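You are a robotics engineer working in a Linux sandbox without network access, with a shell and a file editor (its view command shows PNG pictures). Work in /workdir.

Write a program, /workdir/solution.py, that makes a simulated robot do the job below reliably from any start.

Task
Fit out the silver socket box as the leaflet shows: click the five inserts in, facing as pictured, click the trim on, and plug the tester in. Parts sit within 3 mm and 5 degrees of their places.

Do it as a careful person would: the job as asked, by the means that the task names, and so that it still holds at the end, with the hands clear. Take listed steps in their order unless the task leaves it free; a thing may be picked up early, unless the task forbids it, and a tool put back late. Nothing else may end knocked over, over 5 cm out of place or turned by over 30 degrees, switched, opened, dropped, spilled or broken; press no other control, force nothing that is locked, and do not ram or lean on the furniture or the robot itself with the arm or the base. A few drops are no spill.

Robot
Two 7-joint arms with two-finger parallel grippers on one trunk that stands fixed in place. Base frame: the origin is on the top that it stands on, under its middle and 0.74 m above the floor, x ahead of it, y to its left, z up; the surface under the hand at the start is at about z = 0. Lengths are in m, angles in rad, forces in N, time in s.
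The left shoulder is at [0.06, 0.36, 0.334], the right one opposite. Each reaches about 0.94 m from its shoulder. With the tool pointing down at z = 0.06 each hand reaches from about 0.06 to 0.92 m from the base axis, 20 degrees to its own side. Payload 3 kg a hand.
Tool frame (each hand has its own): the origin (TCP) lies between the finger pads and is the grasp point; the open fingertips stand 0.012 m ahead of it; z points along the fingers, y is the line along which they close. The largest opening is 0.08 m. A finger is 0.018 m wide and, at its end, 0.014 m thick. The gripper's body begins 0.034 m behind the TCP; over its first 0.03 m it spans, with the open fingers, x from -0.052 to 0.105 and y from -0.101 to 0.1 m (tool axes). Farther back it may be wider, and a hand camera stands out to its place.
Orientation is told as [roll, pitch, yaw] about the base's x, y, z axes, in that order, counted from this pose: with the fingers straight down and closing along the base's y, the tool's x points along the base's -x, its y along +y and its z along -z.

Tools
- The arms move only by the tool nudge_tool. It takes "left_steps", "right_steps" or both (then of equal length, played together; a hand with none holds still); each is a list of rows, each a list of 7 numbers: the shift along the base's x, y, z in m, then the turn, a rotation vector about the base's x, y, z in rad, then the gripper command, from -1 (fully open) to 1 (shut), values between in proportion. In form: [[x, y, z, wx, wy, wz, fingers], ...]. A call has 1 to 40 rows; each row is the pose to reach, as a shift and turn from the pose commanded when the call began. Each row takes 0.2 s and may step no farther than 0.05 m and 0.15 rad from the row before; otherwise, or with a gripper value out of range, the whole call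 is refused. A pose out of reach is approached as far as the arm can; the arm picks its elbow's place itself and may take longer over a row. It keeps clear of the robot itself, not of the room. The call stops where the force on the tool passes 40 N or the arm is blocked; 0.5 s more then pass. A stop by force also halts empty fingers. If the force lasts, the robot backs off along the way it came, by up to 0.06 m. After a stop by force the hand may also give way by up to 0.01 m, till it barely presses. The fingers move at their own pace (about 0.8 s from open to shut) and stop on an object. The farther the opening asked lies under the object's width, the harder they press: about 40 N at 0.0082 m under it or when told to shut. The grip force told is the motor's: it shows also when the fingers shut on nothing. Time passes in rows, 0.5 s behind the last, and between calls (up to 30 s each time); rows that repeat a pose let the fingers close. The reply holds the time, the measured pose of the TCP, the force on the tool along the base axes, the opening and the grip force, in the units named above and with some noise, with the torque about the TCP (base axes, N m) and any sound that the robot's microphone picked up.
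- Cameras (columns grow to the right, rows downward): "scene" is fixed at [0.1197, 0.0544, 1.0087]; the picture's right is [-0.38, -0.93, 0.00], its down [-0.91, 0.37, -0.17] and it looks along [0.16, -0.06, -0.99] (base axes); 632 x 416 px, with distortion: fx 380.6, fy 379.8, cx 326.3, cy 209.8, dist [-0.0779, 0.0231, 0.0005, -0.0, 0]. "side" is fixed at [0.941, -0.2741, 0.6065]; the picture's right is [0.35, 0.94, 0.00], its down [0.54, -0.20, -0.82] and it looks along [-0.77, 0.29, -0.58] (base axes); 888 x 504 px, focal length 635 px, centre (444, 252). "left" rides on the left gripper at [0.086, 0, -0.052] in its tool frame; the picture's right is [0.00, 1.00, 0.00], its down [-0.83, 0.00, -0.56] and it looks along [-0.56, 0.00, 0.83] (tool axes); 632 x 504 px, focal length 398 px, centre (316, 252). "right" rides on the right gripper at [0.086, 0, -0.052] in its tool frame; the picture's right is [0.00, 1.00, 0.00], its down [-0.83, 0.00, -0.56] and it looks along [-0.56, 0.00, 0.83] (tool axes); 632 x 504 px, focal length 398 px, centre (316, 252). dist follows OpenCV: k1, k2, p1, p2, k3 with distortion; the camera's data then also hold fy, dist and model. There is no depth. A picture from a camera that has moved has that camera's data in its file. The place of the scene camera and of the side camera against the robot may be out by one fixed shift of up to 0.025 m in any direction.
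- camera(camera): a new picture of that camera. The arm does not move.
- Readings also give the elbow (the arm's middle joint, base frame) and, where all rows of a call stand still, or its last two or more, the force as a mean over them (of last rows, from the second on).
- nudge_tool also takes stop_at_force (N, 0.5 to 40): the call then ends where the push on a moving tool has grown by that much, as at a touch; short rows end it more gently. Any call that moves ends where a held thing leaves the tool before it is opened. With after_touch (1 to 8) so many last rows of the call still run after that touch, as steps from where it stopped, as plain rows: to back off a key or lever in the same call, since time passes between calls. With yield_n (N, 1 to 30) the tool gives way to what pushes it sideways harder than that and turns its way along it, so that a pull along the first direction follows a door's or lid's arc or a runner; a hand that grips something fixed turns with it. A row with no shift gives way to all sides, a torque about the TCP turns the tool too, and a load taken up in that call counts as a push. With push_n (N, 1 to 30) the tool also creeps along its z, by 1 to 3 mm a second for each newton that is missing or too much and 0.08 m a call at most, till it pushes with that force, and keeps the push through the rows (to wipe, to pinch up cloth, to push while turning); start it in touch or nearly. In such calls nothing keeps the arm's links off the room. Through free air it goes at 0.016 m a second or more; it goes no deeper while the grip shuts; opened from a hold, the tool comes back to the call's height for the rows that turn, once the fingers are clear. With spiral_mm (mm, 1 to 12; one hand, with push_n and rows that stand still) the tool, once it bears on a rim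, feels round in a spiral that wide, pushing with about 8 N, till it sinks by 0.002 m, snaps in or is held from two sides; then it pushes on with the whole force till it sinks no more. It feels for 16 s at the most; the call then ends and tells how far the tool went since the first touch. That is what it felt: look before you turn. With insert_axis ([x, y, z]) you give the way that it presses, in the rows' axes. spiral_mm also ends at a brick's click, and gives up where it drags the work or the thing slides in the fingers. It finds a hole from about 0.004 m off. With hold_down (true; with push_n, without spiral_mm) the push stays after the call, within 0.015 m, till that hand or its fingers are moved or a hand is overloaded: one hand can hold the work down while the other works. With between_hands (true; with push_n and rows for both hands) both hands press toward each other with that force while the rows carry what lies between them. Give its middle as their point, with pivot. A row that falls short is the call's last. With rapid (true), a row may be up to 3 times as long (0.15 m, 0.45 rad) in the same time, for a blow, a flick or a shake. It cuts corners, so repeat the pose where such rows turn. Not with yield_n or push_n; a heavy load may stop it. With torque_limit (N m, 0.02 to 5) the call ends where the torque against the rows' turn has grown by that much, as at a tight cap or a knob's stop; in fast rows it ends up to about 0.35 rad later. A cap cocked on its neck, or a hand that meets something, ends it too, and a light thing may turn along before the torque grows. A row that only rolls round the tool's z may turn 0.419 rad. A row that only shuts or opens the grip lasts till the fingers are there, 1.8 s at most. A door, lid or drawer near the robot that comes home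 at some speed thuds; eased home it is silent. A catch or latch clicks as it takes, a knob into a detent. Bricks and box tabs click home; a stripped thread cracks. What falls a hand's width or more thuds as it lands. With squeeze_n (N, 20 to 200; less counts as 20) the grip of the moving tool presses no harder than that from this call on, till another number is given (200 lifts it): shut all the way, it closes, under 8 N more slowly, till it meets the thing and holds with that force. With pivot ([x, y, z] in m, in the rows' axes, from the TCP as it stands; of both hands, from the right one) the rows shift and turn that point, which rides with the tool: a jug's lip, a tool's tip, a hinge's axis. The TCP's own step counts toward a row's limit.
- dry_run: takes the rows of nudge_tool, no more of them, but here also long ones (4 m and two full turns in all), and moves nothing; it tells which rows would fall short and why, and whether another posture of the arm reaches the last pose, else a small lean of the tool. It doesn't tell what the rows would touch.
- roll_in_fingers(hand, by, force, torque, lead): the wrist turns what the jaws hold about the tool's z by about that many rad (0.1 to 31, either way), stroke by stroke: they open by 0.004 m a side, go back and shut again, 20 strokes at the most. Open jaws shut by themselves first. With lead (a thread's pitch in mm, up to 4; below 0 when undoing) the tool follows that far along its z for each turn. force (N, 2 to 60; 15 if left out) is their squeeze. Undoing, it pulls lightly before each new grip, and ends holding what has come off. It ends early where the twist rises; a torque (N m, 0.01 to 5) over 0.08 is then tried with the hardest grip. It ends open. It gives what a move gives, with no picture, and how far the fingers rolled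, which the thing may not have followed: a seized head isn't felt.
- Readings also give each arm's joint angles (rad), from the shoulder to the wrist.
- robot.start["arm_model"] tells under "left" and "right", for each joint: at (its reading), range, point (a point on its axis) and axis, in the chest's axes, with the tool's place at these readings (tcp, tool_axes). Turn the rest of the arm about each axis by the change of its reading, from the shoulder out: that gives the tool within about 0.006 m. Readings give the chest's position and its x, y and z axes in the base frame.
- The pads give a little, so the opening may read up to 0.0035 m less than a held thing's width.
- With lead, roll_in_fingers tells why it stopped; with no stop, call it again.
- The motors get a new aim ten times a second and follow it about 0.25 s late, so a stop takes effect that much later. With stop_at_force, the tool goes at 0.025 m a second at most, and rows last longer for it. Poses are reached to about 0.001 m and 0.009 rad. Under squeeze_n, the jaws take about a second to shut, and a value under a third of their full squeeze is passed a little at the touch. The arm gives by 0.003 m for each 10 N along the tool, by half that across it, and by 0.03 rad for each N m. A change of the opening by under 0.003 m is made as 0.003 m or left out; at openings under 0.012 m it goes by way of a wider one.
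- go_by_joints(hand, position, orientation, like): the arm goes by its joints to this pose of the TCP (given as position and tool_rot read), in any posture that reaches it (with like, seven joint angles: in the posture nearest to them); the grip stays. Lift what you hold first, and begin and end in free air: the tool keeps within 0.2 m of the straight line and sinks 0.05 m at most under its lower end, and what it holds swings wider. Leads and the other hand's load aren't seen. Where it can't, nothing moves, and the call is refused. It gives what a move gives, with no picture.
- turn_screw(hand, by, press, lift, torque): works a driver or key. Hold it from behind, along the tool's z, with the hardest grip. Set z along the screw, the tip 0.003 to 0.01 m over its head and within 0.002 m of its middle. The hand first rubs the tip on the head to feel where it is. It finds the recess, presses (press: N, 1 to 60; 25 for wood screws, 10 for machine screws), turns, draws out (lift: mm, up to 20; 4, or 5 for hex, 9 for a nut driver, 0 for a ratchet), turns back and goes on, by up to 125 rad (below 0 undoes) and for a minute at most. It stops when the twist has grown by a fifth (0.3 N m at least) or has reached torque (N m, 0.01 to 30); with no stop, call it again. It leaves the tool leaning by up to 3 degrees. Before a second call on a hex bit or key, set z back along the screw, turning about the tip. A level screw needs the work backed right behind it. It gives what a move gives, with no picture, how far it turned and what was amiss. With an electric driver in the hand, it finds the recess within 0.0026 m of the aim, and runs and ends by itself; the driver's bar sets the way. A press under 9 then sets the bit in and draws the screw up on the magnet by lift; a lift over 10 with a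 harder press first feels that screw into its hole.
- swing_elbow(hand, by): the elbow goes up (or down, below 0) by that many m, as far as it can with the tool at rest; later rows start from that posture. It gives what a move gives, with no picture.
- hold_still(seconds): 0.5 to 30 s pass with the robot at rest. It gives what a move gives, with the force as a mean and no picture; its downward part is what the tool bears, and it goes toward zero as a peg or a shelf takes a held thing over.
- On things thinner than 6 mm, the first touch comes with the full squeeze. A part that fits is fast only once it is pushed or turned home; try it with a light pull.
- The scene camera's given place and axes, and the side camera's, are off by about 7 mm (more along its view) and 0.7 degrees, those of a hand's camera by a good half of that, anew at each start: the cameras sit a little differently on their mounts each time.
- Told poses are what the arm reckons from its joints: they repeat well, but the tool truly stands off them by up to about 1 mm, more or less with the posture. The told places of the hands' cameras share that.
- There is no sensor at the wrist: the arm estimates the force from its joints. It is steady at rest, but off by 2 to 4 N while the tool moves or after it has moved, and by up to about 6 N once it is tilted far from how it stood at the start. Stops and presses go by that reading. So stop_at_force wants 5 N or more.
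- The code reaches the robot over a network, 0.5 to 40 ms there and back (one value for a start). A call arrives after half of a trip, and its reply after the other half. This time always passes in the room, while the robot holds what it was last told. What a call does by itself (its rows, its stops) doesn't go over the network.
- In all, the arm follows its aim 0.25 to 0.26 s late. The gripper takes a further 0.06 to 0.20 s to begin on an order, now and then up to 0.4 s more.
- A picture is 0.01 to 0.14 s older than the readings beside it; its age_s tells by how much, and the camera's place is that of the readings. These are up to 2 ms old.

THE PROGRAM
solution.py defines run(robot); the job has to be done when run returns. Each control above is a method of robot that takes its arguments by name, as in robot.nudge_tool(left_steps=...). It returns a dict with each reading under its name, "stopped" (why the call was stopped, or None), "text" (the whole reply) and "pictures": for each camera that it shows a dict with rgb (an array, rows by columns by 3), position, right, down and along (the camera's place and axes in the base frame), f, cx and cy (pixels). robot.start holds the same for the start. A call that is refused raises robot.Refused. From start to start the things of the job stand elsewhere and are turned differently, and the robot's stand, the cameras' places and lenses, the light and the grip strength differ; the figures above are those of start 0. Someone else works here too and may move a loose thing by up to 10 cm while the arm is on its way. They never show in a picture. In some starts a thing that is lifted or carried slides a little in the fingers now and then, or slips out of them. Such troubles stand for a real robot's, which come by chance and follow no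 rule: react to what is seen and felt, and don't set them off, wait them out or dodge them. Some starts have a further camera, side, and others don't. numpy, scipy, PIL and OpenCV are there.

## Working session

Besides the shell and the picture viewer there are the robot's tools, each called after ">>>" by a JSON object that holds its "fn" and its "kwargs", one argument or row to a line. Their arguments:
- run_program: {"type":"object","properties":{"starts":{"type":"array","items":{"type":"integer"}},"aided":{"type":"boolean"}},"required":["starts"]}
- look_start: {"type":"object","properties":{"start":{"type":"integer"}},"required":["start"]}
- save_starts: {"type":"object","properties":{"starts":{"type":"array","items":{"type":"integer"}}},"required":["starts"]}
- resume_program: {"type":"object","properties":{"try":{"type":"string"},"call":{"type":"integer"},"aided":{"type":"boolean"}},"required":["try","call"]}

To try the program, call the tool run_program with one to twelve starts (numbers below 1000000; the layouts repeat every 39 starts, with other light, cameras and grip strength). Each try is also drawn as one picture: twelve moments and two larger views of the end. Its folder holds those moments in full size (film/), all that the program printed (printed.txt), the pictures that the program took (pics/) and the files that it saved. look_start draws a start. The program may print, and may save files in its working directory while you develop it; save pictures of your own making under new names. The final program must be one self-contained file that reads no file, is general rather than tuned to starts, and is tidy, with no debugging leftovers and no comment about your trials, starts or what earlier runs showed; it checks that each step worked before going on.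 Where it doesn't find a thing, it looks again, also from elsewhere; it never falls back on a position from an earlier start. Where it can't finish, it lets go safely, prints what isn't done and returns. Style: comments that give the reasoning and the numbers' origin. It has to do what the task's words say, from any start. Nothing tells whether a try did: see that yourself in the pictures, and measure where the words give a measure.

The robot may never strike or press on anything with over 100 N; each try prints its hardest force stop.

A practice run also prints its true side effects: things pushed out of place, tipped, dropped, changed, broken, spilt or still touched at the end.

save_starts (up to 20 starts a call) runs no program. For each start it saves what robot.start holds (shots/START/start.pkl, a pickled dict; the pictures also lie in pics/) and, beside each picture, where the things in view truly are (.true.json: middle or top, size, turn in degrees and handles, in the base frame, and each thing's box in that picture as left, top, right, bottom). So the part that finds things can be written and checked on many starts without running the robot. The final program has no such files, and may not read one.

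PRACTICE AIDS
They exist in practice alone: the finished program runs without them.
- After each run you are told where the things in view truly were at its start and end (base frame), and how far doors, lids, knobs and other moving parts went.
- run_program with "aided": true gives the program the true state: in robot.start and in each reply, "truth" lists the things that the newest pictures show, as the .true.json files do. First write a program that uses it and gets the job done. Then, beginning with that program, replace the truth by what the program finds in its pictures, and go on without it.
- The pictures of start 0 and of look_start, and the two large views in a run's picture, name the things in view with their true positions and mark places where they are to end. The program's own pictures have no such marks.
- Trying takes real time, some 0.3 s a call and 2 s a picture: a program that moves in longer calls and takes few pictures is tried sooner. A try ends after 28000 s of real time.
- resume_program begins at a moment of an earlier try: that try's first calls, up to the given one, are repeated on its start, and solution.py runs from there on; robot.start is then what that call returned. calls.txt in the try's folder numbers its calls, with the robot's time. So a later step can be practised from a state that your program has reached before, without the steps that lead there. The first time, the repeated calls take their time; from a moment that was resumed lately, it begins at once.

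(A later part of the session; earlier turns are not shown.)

```bash
cd /workdir; cat dev/parts/e_plan*
```

```text
# ---------------------------------------------------------------------------------- planning

# A grip's hold is the tool's pose in the part's axes.
Grip = namedtuple("Grip", "hold width opening cost crooked", defaults=[False])
Goal = namedtuple("Goal", "pose slack cost")            # slack: how far above it one may let go
Plan = namedtuple("Plan", "name hand grip goal posture")    # posture: standing off the part
Stance = namedtuple("Stance", "cost hand index posture there")  # postures: standing off, and there
AMPLE = 0.01            # the room that a plan must leave, so that small surprises do not upset it
SCANT = 0.002           # the room that is enough once the hand is there
PACES = np.array([1, 1, 1, 0.25, 0.25, 0.25])           # a radian takes as long as 0.25 m
STAND_OFF = 0.075       # the camera's axis crosses the fingers' this far ahead of the TCP
CARRY_FLOOR = 0.068     # carried things pass 18 mm over the fitted box, and no higher than that
ROUTE_STEPS = 30
SHY = 0.03              # the robot refuses to bring its links closer together than this
PARK = np.array([0, -0.8, 0, 2.5, 0, 1.44, 0])          # folded, the hand high over its own side
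# Postures to start solving from: elbow up, leaning and lying to either side, wrist either way.
SEEDS = np.array([[*arm, roll] for roll in (-2, 0.5) for arm in (
    (0.7, 0, 0, 2.4, 0, 0.8), (0.2, 0.2, 0.6, 2.4, 0, 0.8), (0.2, -0.5, 0.9, 2.7, 0.8, 0.7),
    (-0.2, -1.3, 1.6, 2.7, 1.5, 1.3), (1.4, -0.5, -0.9, 2.7, -0.8, 0.7),
    (1.8, -1.3, -1.6, 2.7, -1.5, 1.3), (0.6, 0.7, 1.0, 2.0, -0.7, 1.0))])


class Bench:
    """Where things are, and the room that they take."""

    def __init__(self, shoulders):
        self.poses, self.leaflet, self.rest = {}, None, None
        base = np.eye(4)
        # The robot's own trunk: the camera pole with its round foot and plate, and the arms' feet.
        self.trunk = [(pose_at(axes=turn(a * DEG * Z)), (-0.043, -0.018, 0), (0.043, 0.018, 0.09))
                      for a in (0, 45, 90, 135)]
        self.trunk += [(base, (-0.11, -0.025, 0.088), (0.074, 0.025, 0.108)),
                       (pose_at(0.1 * Z, turn(-10 * DEG * Y)), (-0.02, -0.017, 0), (0.02, 0.017, 1))]
        for shoulder in shoulders:
            foot = pose_at(shoulder * [1, 1, 0])
            self.trunk += [(foot, (-0.155, -0.1, 0), (0.03, 0.1, 0.025)),
                           (foot, (-0.13, -0.065, 0), (0.07, 0.065, 0.14)),
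                           (foot, (-0.055, -0.055, 0), (0.055, 0.055, 0.2))]
        # The robot lets no hand within 0.1 m of an arm's first axis; margins add the last 3 mm.
        self.shunned = [(base, (x, y, 0), (x, y, 0.15), 0.097) for x, y, _ in shoulders]

    def place_box(self, poses):
        """Enter the box at the mean of the poses, flat on the bench."""
        mean = np.mean(poses, axis=0)
        heading = np.arctan2(mean[1, 0], mean[0, 0])
        self.poses["box"] = SHAPES["box"].resting(mean[:3, 3], turn(heading * Z))

    def things(self, *without):
        """Cuboids for all that stands on the bench."""
        cuboids = list(self.trunk)
        for name, pose in self.poses.items():
            if name not in without:
                cuboids += SHAPES[name].placed(pose)
        if "box" in self.poses:
            # The bench ends 0.6 m to either side of the box. Nothing is sought or put beyond.
            cuboids += [(self.poses["box"], (x - 0.2, -0.5, -BOX_TOP), (x + 0.2, 0.5, 0.03))
                        for x in (-0.79, 0.79)]
        if self.leaflet is not None:
            cuboids += [(self.leaflet @ pose_at(axes=LEAN), (-0.21, 0, -0.03), (0.21, 0.3, 0)),
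                        (self.leaflet, (-0.15, 0.1, 0), (0.15, 0.195, 0.18))]
        if self.rest is not None:
            cuboids += [(self.rest, (x - 0.003, -0.036, 0), (x + 0.003, 0.036, 0.012))
                        for x in (-0.078, 0.078)]
            cuboids += [(self.rest, (-0.078, -0.008, 0), (0.078, 0.008, 0.005))]
        return cuboids

    def solids(self, *without):
        """The things, the bench top, and the bench's back board and the wall at its left end."""
        # Until the box is found, they are taken to leave the folded arms just enough room.
        x, y = self.poses["box"][:2, 3] if "box" in self.poses else (0.25, -0.13)
        room = [((-2, -2, -1), (2, 2, 0)), ((x + 0.5, -2, 0), (2, 2, 0.3)),
                ((-2, y + 0.68, 0), (2, 2, 2))]
        return Solids(self.things(*without) + self.shunned + [(np.eye(4), *ends) for ends in room])

    def seat(self, name):
        """Where the leaflet wants a part."""
        if name == "trim":
            place = (0, 0, 4)
        elif name == "tester":
            place = (BAYS[INSERTS.index("white insert")], 0, 8 + 18.5)
        else:
            place = (BAYS[INSERTS.index(name)], 0, -11)
        return self.poses["box"] @ pose_at(np.multiply(place, MM))

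    def sockets(self, name):
        """The poses that a part has if it has dropped into a seat, its own or another."""
        if name in INSERTS:
            return [self.seat(other) for other in INSERTS[INSERTS.index(name):]]
        return [self.seat(name)] if name in DEPTH else []

    def free_places(self, name, count=4):
        """Roomy spots of the bench near the part and in easy reach."""
        places = grid(np.arange(0.15, 0.5, 0.02), np.arange(-0.44, 0.45, 0.02), [0.01])
        room = Solids(self.things(name)).distance(places)
        from_shoulder = np.hypot(places[:, 0] - 0.06, np.abs(places[:, 1]) - 0.36)
        merit = (np.minimum(room, 0.12) + np.minimum(from_shoulder - 0.32, 0)
                 - 0.1 * np.linalg.norm(places - self.poses[name][:3, 3], axis=1))
        chosen = []
        for k in np.argsort(-merit):
            if room[k] > 0.055 and all(np.linalg.norm(places[k] - p) > 0.12 for p in chosen):
                chosen.append(places[k])
        return chosen[:count]


def pinches(name):
    """Each pinch: closing axis, width, cost, and places for the pads' middle, the best first."""
    if name == "trim":
        # The fingertips end 2 mm above the frame's underside, as it is flush with the box's
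        # sides. Where there is no room across the frame, its crossbars serve.
        return [(Y, 58, 0, grid((0, 26, -26, 52, -52), [0], [7])),
                (X, 57.6, 2, grid((0, PITCH, -PITCH), (0, 11, -11), [7]))]
    if name == "tester":
        return [(X, 40, 0, grid([0], (0, 8, -8), (2, 9, -7))),
                (Y, 36, 0, grid((0, 9, -9), [0], (2, 9, -7))),
                (Z, 35, 2, grid((0, 9, -9), (13, 16, -13, -16), [0]))]
    along = (0, 11, -11)
    return [(Y, 45, 0, grid(along, [0], (17, 22))), (X, 45, 0.3, grid([0], along, (17, 22))),
            (Y, 40.7, 1, grid(along, [0], (-4, -12))), (X, 40.7, 1, grid([0], along, (-4, -12))),
            (Z, 38, 3, grid(along, along, [0]))]


def crooked_pinches(name, up):
    """Pinches across a block's upright edges. The block may twist in them, but it stays level."""
    upright = np.eye(3)[np.abs(up).argmax()] * np.sign(up)
    corners = grid(*zip(*SHAPES[name].cuboids[0])) / MM
    corners = np.vstack([corners, -corners])
    top = (corners @ upright).max()
    for angle in (22.5, 45, 67.5, 112.5, 135, 157.5) if name != "trim" else ():
        axis = turn(angle * DEG * upright) @ np.roll(upright, 1)
        middles = grid((0, 6, -6), (top - 4, top - 12)) @ np.array([np.cross(axis, upright), upright])
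        yield axis, np.ptp(corners @ axis), 0, middles


def grips(name, pose, crooked):
    """Ways to take a part that lies in this pose."""
    up, leans = pose[2, :3], (0, *range(15, 70, 10), *range(-15, -70, -10))
    if name == "trim":
        up, leans = Z, (0, 15, -15)     # at more, the hand comes too near its ends
    kinds = crooked_pinches(name, up) if crooked else pinches(name)
    for (axis, width, cost, middles), sign, lean in itertools.product(kinds, (1, -1), leans):
        if abs(up @ axis) < 0.72:
            along = turn(lean * DEG * axis) @ unit(axis * (up @ axis) - up)
            axes = np.c_[np.cross(sign * axis, along), sign * axis, along]
            for middle in middles * MM:
                # The pads' middle is 3 mm ahead of the TCP.
                yield Grip(backed(pose_at(middle, axes), 3 * MM), width * MM, None,
                           cost + min(150 * np.linalg.norm(middle - middles[0] * MM), 2)
                           + 20 * np.linalg.norm(middle[:2]), crooked)


def pushing_grips(name):
    """Upright grips for pushing a part home: the fingertips then end 2 mm over the box."""
    height, width = {"trim": (10, 58), "tester": (10, 36)}.get(name, (25, 45))
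    return [Grip(pose_at(height * MM * Z, turn(yaw * Z) @ DOWN), width * MM, (width + 8) * MM, 0)
            for yaw in (0, np.pi)]


def lean_of(tool):
    return np.arccos(np.clip(-tool[..., 2, 2], -1, 1))


def raised(name, tool, hold):
    """The tool moved up or down until the part in it is at carrying height."""
    return shifted(tool, (CARRY_FLOOR - SHAPES[name].bottom(tool @ inverse(hold))) * Z)


def lifts(name, tool, hold):
    """Tool paths to carrying height: straight up or, after the first 10 mm, slanting any way."""
    rise = max(raised(name, tool, hold)[2, 3] - tool[2, 3] - 0.01, 0.005) * Z
    free = shifted(tool, 0.01 * Z)
    slants = [0 * X, *(length * turn(k * np.pi / 4 * Z) @ X for length in (0.03, 0.08) for k in range(8))]
    return np.array([[tool, free, *line(free, np.r_[rise + slant, 0, 0, 0], 5)] for slant in slants])


def routes(start, end, count=ROUTE_STEPS):
    """Tool paths with their costs: turning either way round, on the way or in the open middle."""
    change = end[:3, :3] @ start[:3, :3].T
    heading = np.arctan2(change[1, 0] - change[0, 1], change[0, 0] + change[1, 1])
    tip = turn_vector(turn(-heading * Z) @ change)
    a, b = start[:3, 3], end[:3, 3]
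    hub = np.array([0.29, np.clip(b[1], -0.05, 0.05), max(a[2], b[2]) + 0.03 * np.linalg.norm(tip)])
    for yaw in (heading, heading - np.copysign(2 * np.pi, heading)):
        for extra, stops in enumerate(([[*a, 0], [*b, 1]], [[*a, 0], [*hub, 0.5], [*b, 1]],
                                       [[*a, 0], [*hub, 0], [*hub, 1], [*b, 1]])):
            stops = np.array(stops)
            legs = np.diff(stops, axis=0) * PACES[:4] * [1, 1, 1, np.hypot(yaw, np.linalg.norm(tip))]
            way = np.r_[0, np.cumsum(np.linalg.norm(legs, axis=1) + 1e-9)]
            at = np.array([np.interp(np.linspace(0, way[-1], count + 1)[1:], way, column)
                           for column in stops.T]).T
            path = np.tile(np.eye(4), (count, 1, 1))
            path[:, :3, :3] = turn(at[:, 3:] * yaw * Z) @ turn(at[:, 3:] * tip) @ start[:3, :3]
            path[:, :3, 3] = at[:, :3]
            yield way[-1] + 0.05 * extra, path


class Planner:
    """Chooses grips, postures and paths for one arm at a time; the other one is parked."""

    def __init__(self, arms, bench):
        self.arms, self.bench = arms, bench
        self.refused = {hand: [] for hand in HANDS}     # postures that could not be reached
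        self.chance = np.random.default_rng(0)

    def spare(self, hand, q, solids):
        """For each posture, the arm's room to the solids, itself, its twin and its joint stops."""
        def body(arm, postures):
            centres = [arm.centres(postures), transform(arm.pose(postures), PALM[::2, :3])]
            return np.concatenate(centres, 1), np.r_[arm.spheres[:, 3], PALM[::2, 3]]

        def apart(a, a_radii, b, b_radii):
            between = np.linalg.norm(a[:, :, None] - b[:, None], axis=-1)
            return (between - a_radii[:, None] - b_radii).min((1, 2)) - SHY

        arm, flat = self.arms[hand], q.reshape(-1, 7)
        centres, radii = body(arm, flat)
        link = np.r_[arm.link, np.full(len(radii) - len(arm.link), 6)]
        links, outer, inner = (link > 0) & (link < 6), link >= 4, link == 0
        room = np.min([(solids.distance(centres[:, links]) - radii[links]).min(1),
                       apart(centres[:, outer], radii[outer], centres[:, inner], radii[inner]),
                       apart(centres[:, ~inner], radii[~inner],
                             *body(self.arms[HANDS[hand == "left"]], PARK[None])),
                       0.15 * arm.room(flat)], axis=0)
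        return room.reshape(q.shape[:-1])

    def strain(self, hand, q):
        """A cost for postures (... x k x 7) that come near a joint stop or lay the elbow low."""
        arm = self.arms[hand]
        return (ramp(arm.room(q).min(-1), 0.25, 0) * 1.5
                + ramp(np.abs(q[..., 1]).max(-1), 0.8, 1.7) * 0.7)

    def stances(self, hand, tools, now, back=0.0):
        """The ways for an arm to reach the tool poses from that far back along the fingers."""
        if not len(tools):
            return []
        arm, seeds = self.arms[hand], np.vstack([now, SEEDS])
        index = np.repeat(np.arange(len(tools)), len(seeds))
        q, good = arm.solve(np.tile(seeds, (len(tools), 1)), np.array(tools)[index])
        for k in np.flatnonzero(good):
            same = (index[:k] == index[k]) & good[:k]
            good[k] = not (np.abs(q[:k][same] - q[k]).max(1) < 0.3).any()
        q, index = q[good], index[good]
        if not len(q):
            return []
        ways = np.array([[backed(tools[k], d) for d in np.linspace(0, back, 4)] for k in index])
        q, good = arm.follow(q, ways, True)
        for posture in self.refused[hand]:
            good &= np.abs(q[:, -1] - posture).max(1) > 0.2
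        room = self.spare(hand, q, self.bench.solids()).min(1)
        cost = (self.strain(hand, q) + ramp(room, 0.025, AMPLE)
                + 0.2 * np.linalg.norm(q[:, -1] - now, axis=1))
        return [Stance(cost[k], hand, index[k], q[k, -1], q[k, 0])
                for k in np.flatnonzero(good & (room > AMPLE))]

    def joint_path(self, hand, start, end, gap):
        """Postures to pass through with an empty hand, or None.

        Two trees of straight legs grow from the ends toward random postures until they meet."""
        arm, solids, spheres = self.arms[hand], self.bench.solids(), hand_balls(gap)

        def room(q):
            # The hand stays over the bench, where things have been seen, and under the pole's top.
            tool = arm.pose(q)
            return np.c_[self.spare(hand, q, solids), clearance(solids, tool, spheres),
                         tool[:, 0, 3] + 0.06, 0.68 - tool[:, 2, 3]]

        def farthest(a, b):
            q = np.linspace(a, b, int(np.abs(b - a).max() / 0.04) + 2)
            # 25 mm are wanted, but an end that has less can only be left by degrees.
            wanted = (at_ends - 2 * MM + 0.02 * np.abs(q[1:, None] - ends).max(2)[..., None]).min(1)
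            return q[np.cumprod((room(q[1:]) >= np.minimum(wanted, 0.025)).all(1)).sum()]

        def grow(tree, target):
            branch = min(tree, key=lambda path: np.linalg.norm(path[-1] - target))
            reached = farthest(branch[-1], target)
            arrived = np.allclose(reached, target)
            tree.append([*branch, reached if arrived else 0.8 * reached + 0.2 * branch[-1]])
            return arrived

        def above(q):
            tool = arm.pose(q)
            shift = 0.3 * (np.array([0.3, 0.1 * SIDE[hand], 0.5]) - tool[:3, 3])
            return arm.solve(q[None], shifted(tool, shift)[None])[0][0]

        ends = np.array([start, end])
        at_ends, trees = room(ends), ([[start]], [[end]])
        if grow(trees[0], end):
            return [end]
        for k in range(300):
            middle = self.chance.dirichlet((1, 1, 1)) @ np.array([start, end, PARK])
            target = above(ends[k]) if k < 2 else middle + self.chance.normal(0, 0.2 + k / 300, 7)
            grow(trees[k % 2], np.clip(target, arm.low, arm.high))
            if grow(trees[1 - k % 2], trees[k % 2][-1][-1]):
                break
        else:
            return None
        rest, path = trees[0][-1][1:] + trees[1][-1][::-1], [start]
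        while rest:
            skip = next(k for k in reversed(range(len(rest)))
                        if not k or np.allclose(farthest(path[-1], rest[k]), rest[k]))
            path, rest = [*path, rest[skip]], rest[skip + 1:]
        return path[1:]

    def passing(self, name, grip, path):
        """Along a tool path, the room of the hand and that of the part in it."""
        shape = SHAPES[name]
        part = transform(inverse(grip.hold), np.vstack([shape.corners(), shape.edges["point"][::3]]))
        return np.array([clearance(self.bench.solids(name), path, hand_balls(grip.width)),
                         clearance(Solids(self.bench.things(name)), path, balls(part, 0))])

    def lift(self, hand, name, grip, take, now, margin):
        """The plainest clear path up for a part just taken, and the posture at its end."""
        paths = lifts(name, take, grip.hold)
        sunk = self.passing(name, grip, take)[1] < -3 * MM
        if sunk:
            paths = paths[:1]       # it sits in a seat, which guides it
        q, good = self.arms[hand].follow(now, paths[:, 2::2], margin > SCANT)
        spare = self.spare(hand, q, self.bench.solids(name)).min(1)
        cost = np.linalg.norm(paths[:, -1, :2, 3] - take[:2, 3], axis=1) - 4 * np.minimum(spare, 0.02)
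        for k in np.argsort(cost):
            if good[k] and spare[k] > margin:
                room = self.passing(name, grip, paths[k])[:2 - sunk]
                if (room > np.minimum(room[:, :1] - MM, margin)).all():
                    return paths[k], q[k, -1]
        return None, None

    def carry(self, hand, name, grip, take, now, ends, margin):
        """The cheapest way to take a part to one of the ends: cost, goal and tool path, or None."""
        up, now = self.lift(hand, name, grip, take, now, margin)
        if up is None:
            return None
        options, solids = [], self.bench.solids(name)
        for cost, goal, release in ends:
            over = raised(name, release, grip.hold)
            down = [*line(over, offset(over, release), 2), backed(release, 0.03), backed(release, 0.06)]
            options += [(cost + length, goal, np.array([*route, *down]))
                        for length, route in routes(up[-1], over)]
        costs, goals, paths = zip(*options)
        q, good = self.arms[hand].follow(now, np.array(paths), margin > SCANT)
        costs = costs + self.strain(hand, q)
        for k in sorted(np.flatnonzero(good), key=costs.item):
            if self.spare(hand, q[k], solids).min() > margin:
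                room = self.passing(name, grip, paths[k][:ROUTE_STEPS]).min(0)
                if room.min() > max(min(margin + 4 * MM, room[0] - MM, room[-1] - MM), margin / 2):
                    return costs[k], goals[k], np.array([*up, *paths[k][:ROUTE_STEPS]])
        return None

    def takeable(self, name, pose, candidates, margin):
        """Those of the grips that have room, each with the opening that leaves most of it."""
        around = self.bench.solids(name).near(pose[:3, 3], 0.25)
        beside = Solids(self.bench.things(name)).near(pose[:3, 3], 0.15)
        itself = Solids(SHAPES[name].placed(pose))
        for grip in candidates:
            tool = pose @ grip.hold
            way = np.array([backed(tool, d) for d in (0, 0.01, 0.02, 0.035, 0.05, STAND_OFF)])
            if (lean_of(tool) > 70 * DEG
                    or clearance(itself, way[:3], hand_balls(grip.width + 3 * MM)).min() < 0
                    or clearance(around, way, PALM).min() < margin / 2
                    or clearance(around, tool, finger_balls(grip.width)) < margin / 10):
                continue
            room, opening = max(
                (min(clearance(beside, way, finger_balls(grip.width + 2 * play)).min(), play),
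                 grip.width + 2 * play) for play in MM * np.array([2, 3, 5, 8]))
            if room > margin / 6:
                cost = grip.cost + 3 * ramp(room, 5 * MM, MM) + 2 * lean_of(tool) ** 2
                yield grip._replace(opening=opening, cost=cost + lean_of(tool))

    def ends(self, name, grip, goals, margin):
        """For each goal at which the hand can open: a cost, the goal, and the lowest tool pose."""
        goals = [goal for goal in goals if lean_of(goal.pose @ grip.hold) < 70 * DEG]
        if not goals:
            return []
        solids, rises = self.bench.solids(name), np.unique(np.linspace(0, goals[0].slack, 10))
        tools = np.array([[shifted(goal.pose @ grip.hold, rise * Z) for rise in rises] for goal in goals])
        fingers = np.vstack([finger_balls(grip.width), finger_balls(grip.width + 8 * MM)])
        free = ((clearance(solids, tools, fingers) > margin / 12)
                & (clearance(solids, tools, PALM) > margin / 2))
        return [(goal.cost + 3 * lean_of(row[0]) ** 2 + 20 * rises[ok.argmax()], goal, row[ok.argmax()])
                for goal, row, ok in zip(goals, tools, free) if ok.any()]

    def transfer(self, name, pose, goals, now, barred, crooked=False):
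        """A good way to bring a part from its pose to one of the goals in one grip, or None."""
        candidates = sorted(self.takeable(name, pose, grips(name, pose, crooked), AMPLE),
                            key=lambda grip: grip.cost)
        pairs = ((grip, self.ends(name, grip, goals, AMPLE)) for grip in candidates)
        pairs, tried = (pair for pair in pairs if pair[1]), []
        while batch := list(itertools.islice(pairs, 12)):
            takes, found = [pose @ grip.hold for grip, _ in batch], []
            # Of each grip's ends only the nearest few are played through.
            ends = [sorted(((end[0] + np.linalg.norm(offset(take, end[2]) * PACES), end) for end in some),
                           key=lambda pair: pair[0])[:8] for take, (_, some) in zip(takes, batch)]
            stances = [stance for hand in HANDS for stance in self.stances(hand, takes, now[hand], STAND_OFF)
                       if not any(hand == other and near(takes[stance.index], tool, 0.015, 8 * DEG)
                                  for other, tool in barred)]
            stances.sort(key=lambda s: s.cost + batch[s.index][0].cost + ends[s.index][0][0])
            for cost, hand, k, posture, there in stances:
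                if sum(hand == h and np.abs(there - q).max() < 0.15 for h, q in tried) >= 2 - bool(found):
                    continue
                tried.append((hand, there))
                grip = batch[k][0]
                way = self.carry(hand, name, grip, takes[k], there, [end for _, end in ends[k]], AMPLE)
                if way:
                    found.append((cost + grip.cost + way[0], Plan(name, hand, grip, way[1], posture)))
                if len(found) == 4:
                    break
            if found:
                return min(found, key=lambda pair: pair[0])[1]
        return None

    def seats(self, name):
        """A part may be let go once its seat guides it; the rest of the way it is pressed."""
        slack = {"trim": 3 * MM, "tester": 6 * MM}.get(name, 18 * MM)
        return [Goal(self.bench.seat(name) @ pose_at(axes=turn(k * np.pi * Z)), slack, 0)
                for k in range(1 + SHAPES[name].twofold)]

    def on_bench(self, name, ups):
        shape, things = SHAPES[name], Solids(self.bench.things(name))
        floor = 2.5 * MM * (name == "trim")     # slanting fingertips may reach below it
        poses = [(shape.resting(place, axes, floor), 0.3 * rank)
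                 for rank, place in enumerate(self.bench.free_places(name))
                 for axes in turns_with(ups, 45)]
        return [Goal(pose, 0, cost) for pose, cost in poses
                if things.distance(transform(pose, shape.edges["point"])).min() > 0.015]

    def onward(self, name, pose):
        """Sets of goals that bring a part on: its seat, or else a more nearly upright rest."""
        if pose[2, 2] >= 0.9 or name not in INSERTS:    # an insert's face has to be seen first
            yield self.seats(name)
        if pose[2, 2] < -0.7:
            yield self.on_bench(name, (Y, -Y) if name == "tester" else FLANKS)
        elif pose[2, 2] < 0.9 and name != "tester":
            yield self.on_bench(name, [Z])
        elif pose[2, 2] < 0.9 and "stand" in self.bench.poses:
            yield [Goal(self.bench.poses["stand"] @ pose_at(0.03 * Z, turn(k * np.pi * Z)), 0, 0)
                   for k in range(2)]

    def aside(self, name, now, barred, helps):
        """A transfer to another spot of the bench, if possible to a pose that helps."""
        pose = self.bench.poses[name]
        goals = self.on_bench(name, [SHAPES[name].nearest_up(pose)])
        for _ in range(12):
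            plan = (self.transfer(name, pose, goals, now, barred)
                    or self.transfer(name, pose, goals, now, barred, crooked=True))
            if plan is None or helps(plan.goal.pose):
                break
            goals = [goal for goal in goals if goal is not plan.goal]
        return plan

    def next_move(self, name, now, barred):
        """The next transfer of a part: onward, or first to where it can be taken better."""
        def advance(pose, bars=()):
            plans = (self.transfer(name, pose, goals, now, bars) for goals in self.onward(name, pose))
            return next((plan for plan in plans if plan), None)

        return advance(self.bench.poses[name], barred) or self.aside(name, now, barred, advance)

    def make_room(self, name, now, barred):
        """For a part that is hemmed in, a transfer that takes one of its loose neighbours away."""
        def frees(changes):
            bench = copy.copy(self.bench)
            bench.poses = {key: pose for key, pose in {**poses, **changes}.items() if pose is not None}
            return Planner(self.arms, bench).next_move(name, now, barred)

        poses, gone = self.bench.poses, {}
        apart = {other: Solids(SHAPES[other].placed(poses[other])).distance(poses[name][:3, 3])
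                 for other in PARTS[PARTS.index(name) + 1:] if other in poses}
        for nearest in sorted((other for other in apart if apart[other] < 0.2), key=apart.get):
            gone[nearest] = None
            for other in reversed(gone) if frees(gone) else ():
                if plan := self.aside(other, now, barred, lambda pose: frees({**gone, other: pose})):
                    return plan
        return None
```

```bash
cd /workdir; cat dev/parts/f_body*; cat dev/drop.py; cat dev/y5.py; cat dev/t10.py; cat dev/all2.sh
```

```text
# ------------------------------------------------------------------------------------ motion

OPEN = 0.08
UP = np.r_[Z, 0, 0, 0]      # as a row's shift and turn


class Trouble(Exception):
    """A step did not come off."""


class Body:
    """The robot's controls in terms of tool poses, and its newest readings."""

    def __init__(self, robot):
        self.robot, self.reading = robot, robot.start
        chest = pose_at(robot.start["chest position"], np.array(robot.start["chest axes"]).T)
        self.arms = {hand: Arm(robot.start["arm_model"][hand], chest) for hand in HANDS}
        self.cameras = {
            hand: Camera(inverse(self.tool(hand)) @ told_pose(robot.start["pictures"][hand]))
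            for hand in HANDS}
        self.asked_gap = {hand: OPEN for hand in HANDS}
        self.clicks = 0

    def tool(self, hand):
        axes = Rotation.from_euler("xyz", self.reading[hand + "_tool_rot"]).as_matrix()
        return pose_at(self.reading[hand + "_position"], axes @ DOWN)

    def joints(self, hand):
        return np.array(self.reading[hand + "_joint angles"])

    def gap(self, hand):
        return self.reading[hand + "_finger_gap"]

    def force(self, hand):
        return np.array(self.reading[hand + "_wrist_force"])

    def picture(self, hand):
        picture = self.robot.camera(camera=hand)["pictures"][hand]
        links = np.vstack([np.c_[arm.centres(self.joints(side)), arm.spheres[:, 3]]
                           for side, arm in self.arms.items()])
        return View(picture, self.cameras[hand], self.gap(hand), links)

    def _note(self, reply):
        self.reading = reply
        self.clicks += any(sound in str(reply.get("heard")) for sound in ("snap", "click"))
        return not reply["stopped"]

    def rows(self, hand, steps, **options):
        """Play shifts and turns from the commanded pose; whether they ran to their end."""
        fingers = float(np.clip(1 - 2 * self.asked_gap[hand] / OPEN, -1, 1))
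        rows = [[*map(float, step), fingers] for step in steps]
        return self._note(self.robot.nudge_tool(**{hand + "_steps": rows}, **options))

    def move(self, hand, poses, pace=0.03, **options):
        """Go through the poses by at most pace a row; whether the last one was reached."""
        way = [self.tool(hand)]
        for pose in poses:
            step = offset(way[-1], pose)
            count = max(np.linalg.norm(step[:3]) / pace, np.linalg.norm(step[3:]) / 0.11)
            way += list(line(way[-1], step, int(count) + 1))
        while len(way) > 1:
            # A call takes 40 rows, and its turn has to stay under a half turn to be unambiguous.
            steps = list(itertools.takewhile(lambda step: np.linalg.norm(step[3:]) < 2.9,
                                             (offset(self.tool(hand), pose) for pose in way[1:41])))
            way = way[len(steps):]
            if not (self.rows(hand, steps, **options) and near(self.tool(hand), way[0], 4 * MM, 2 * DEG)):
                return False
        return True

    def settle(self, hand, pose, points):
        """Correct the tool until points that ride on it are over their places for the pose.

        A move ends up to 1 mm and 0.009 rad off. The joints stick and then jump, so each
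        correction takes only half of what is left."""
        for _ in range(6):
            miss = transform(pose, points) - transform(self.tool(hand), points)
            if self.reading["stopped"] or np.abs(miss[:, :2]).max() < 0.35 * MM:
                break
            self.rows(hand, [offset(self.tool(hand), pose) * [0.5, 0.5, 0, 0.5, 0.5, 0.5]])

    def lower(self, hand, height, force, pace=1.2 * MM):
        """Go straight down until the height or the force is reached."""
        tool = self.tool(hand)
        return self.move(hand, [shifted(tool, (height - tool[2, 3]) * Z)], pace, stop_at_force=force)

    def wiggle(self, hand, shift):
        """Circle a part that hangs on its seat's rim while bearing down, so that it slips in.

        The arm's spring presses with 13 N at most and lets it sink by only 4 mm. The robot's own
        spiral would run on down a deep seat and strike the fingertips on the box."""
        share = np.linspace(0.05, 1, 20)
        radius, angle = 1.6 * MM * np.sin(np.pi * share), 6 * np.pi * share
        shifts = np.c_[radius * np.cos(angle), radius * np.sin(angle), -4 * MM * np.sqrt(share)]
        self.rows(hand, np.c_[shifts + shift, np.zeros((20, 3))])

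    def withdraw(self, hand, distance):
        """Draw the tool back along its fingers; a jolt just before may stop the first tries."""
        pose = backed(self.tool(hand), distance)
        return any(self.move(hand, [pose], 0.01, stop_at_force=15) for _ in range(4))

    def set_gap(self, hand, gap):
        if abs(gap - self.asked_gap[hand]) > MM:
            self.asked_gap[hand] = gap
            # The fingers may start up to 0.6 s late: the repeated rows wait for them.
            self.rows(hand, np.zeros((3, 6)))

    def go(self, hand, tool, posture):
        try:
            return self._note(self.robot.go_by_joints(
                hand=hand, position=tool[:3, 3].tolist(), like=posture.tolist(),
                orientation=Rotation.from_matrix(tool[:3, :3] @ DOWN).as_euler("xyz").tolist()))
        except self.robot.Refused:
            return False


_haul=Fitter.haul;_dropped=set();_rng=np.random.default_rng()
_tr=Fitter.transfer
def _transfer(s,plan): _S['name']=plan.name;return _tr(s,plan)
Fitter.transfer=_transfer
def _h(s,hand,grip,path,trail):
    n=_S['name']
    if n in _dropped or _rng.random()<.15: return _haul(s,hand,grip,path,trail)
    _dropped.add(n);b=s.body
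    _haul(s,hand,grip,path[:int(len(path)*_rng.uniform(.35,1))],trail)
    t=b.tool(hand);a=0 if n=='trim' else _rng.uniform(-.7,.7)
    goal=pose_at(t[:3,3]+.015*Z,turn(a*t[:3,1])@t[:3,:3]);way=line(t,offset(t,goal),6)
    q,ok=s.arms[hand].follow(b.joints(hand),way[None],True)
    if ok[0] and s.planner.spare(hand,q,s.bench.solids(n)).min()>.015 and s.planner.passing(n,grip,way).min()>.012: b.move(hand,[goal]);trail+=[t]
    _log('DROP',n,a);b.set_gap(hand,.08);b.robot.hold_still(seconds=1);b.set_gap(hand,0);s.check_held(hand,grip)
Fitter.haul=_h
from lib import *
np.set_printoptions(precision=1,suppress=True,linewidth=200)
def P(*a): return pose_at(np.array(a[:3])*MM,Rotation.from_euler('xyz',np.array(a[3:])*DEG).as_matrix())
RV=runviews('039_start60');v=getview(RV,max(RV));b=v.bench;name='tester';pose=b.poses[name]=P(410,-300,17.5,180,0,135);pl=Planner(v.arms,b)
tk=list(pl.takeable(name,pose,grips(name,pose,False),AMPLE));print(len(tk),Counter((round(g.width*1000),round(lean_of(pose@g.hold)/DEG)) for g in tk))
for goals in pl.onward(name,pose):
    print(len(goals),pp(goals[0].pose),[(round(g.width*1000),round(lean_of(pose@g.hold)/DEG),n) for g in tk if (n:=len(pl.ends(name,g,goals,AMPLE)))])
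    print(pl.transfer(name,pose,goals,v.q,[]))
around=b.solids(name).near(pose[:3,3],.25);itself=Solids(SHAPES[name].placed(pose))
for g in [g for g in grips(name,pose,False) if g.width==.04 and 30*DEG<lean_of(pose@g.hold)<60*DEG][:27]:
    tool=pose@g.hold;way=np.array([backed(tool,d) for d in (0,.01,.02,.035,.05,STAND_OFF)])
    print(pp(g.hold),1000*np.array([clearance(itself,way[:3],hand_balls(g.width+3*MM)).min(),clearance(around,way,PALM).min(),clearance(around,tool,finger_balls(g.width))]))
from t2 import *
from plot import plan_im
def case(seed,mode):
    rng=np.random.default_rng(seed);s=int(rng.integers(28));arms,b,P=world(s)
    n=[*INSERTS,'tester','tester'][rng.integers(7)] if mode!='trim' else 'trim'
    for m in PARTS[:PARTS.index(n)]: b.poses[m]=b.seat(m)
    th=Solids(b.things(n));sh=SHAPES[n]
    while 1:
        p=np.array([rng.uniform(.03,.52),BOX[s][1]+rng.uniform(-.4,.38)])
        if mode=='base': a=rng.uniform(-2,1.2);r=rng.uniform(.115,.17);p=np.array([.06+r*np.cos(a),.36+r*np.sin(a)])
        if mode=='pole': a=rng.uniform(-1.5,1.5);r=rng.uniform(.08,.14);p=np.array([r*np.cos(a),r*np.sin(a)])
        up=sh.ups[0] if mode!='tumble' else sh.ups[rng.integers(1,len(sh.ups))]
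        T=sh.resting(p,turn(rng.uniform(0,7)*Z)@turns_with([up],400)[0])
        if th.distance(transform(T,np.vstack([sh.corners(),sh.edges['point']]))).min()>0 and (mode in('base','pole') or np.hypot(*p)>.09 and np.hypot(p[0]-.06,abs(p[1])-.36)>.13): break
    b.poses[n]=T;return s,n,arms,b,P
if __name__=='__main__':
  import os
  mode=os.environ.get('MODE','')
  for seed in map(int,sys.argv[1:]):
    s,n,arms,b,P=case(seed,mode);now={h:PARK for h in HANDS};t0=time.time();p=b.poses[n][:2,3];w=f'{seed} L{s} {n} {pp(b.poses[n])} r{np.hypot(p[0]-.06,abs(p[1])-.36):.3f} '
    for k in range(5):
        p=P.next_move(n,now,[]) or P.make_room(n,now,[])
        if not p: w+='NONE';break
        jp=P.joint_path(p.hand,now[p.hand],p.posture,.08)
        m=getattr(p,'name',n)
        w+='%s%s%s%.0f/%.0f%s%s '%('' if m==n else m[:4]+':','' if p.grip.width else 'SHOVE',p.hand[0]+'X'*p.grip.crooked,lean_of(b.poses[m]@p.grip.hold)/DEG,lean_of(p.goal.pose@p.grip.hold)/DEG,'' if p.grip.opening-p.grip.width>.009 or not p.grip.width else 'tight','NOPATH' if jp is None else '+'*(len(jp)-1))
        b.poses[m]=p.goal.pose
        if p.goal.slack: break
    else: w+='LOOP'
    print(w,'%.0fs'%(time.time()-t0),flush=True)
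#!/bin/sh
cd /workdir/dev; export OMP_NUM_THREADS=1 OPENBLAS_NUM_THREADS=1
python ${1:-t2.py} $(seq 0 2 ${2:-27}) > o1.txt 2>&1 &
python ${1:-t2.py} $(seq 1 2 ${2:-27}) > o2.txt 2>&1; wait; cat o1.txt o2.txt | sort -n
```

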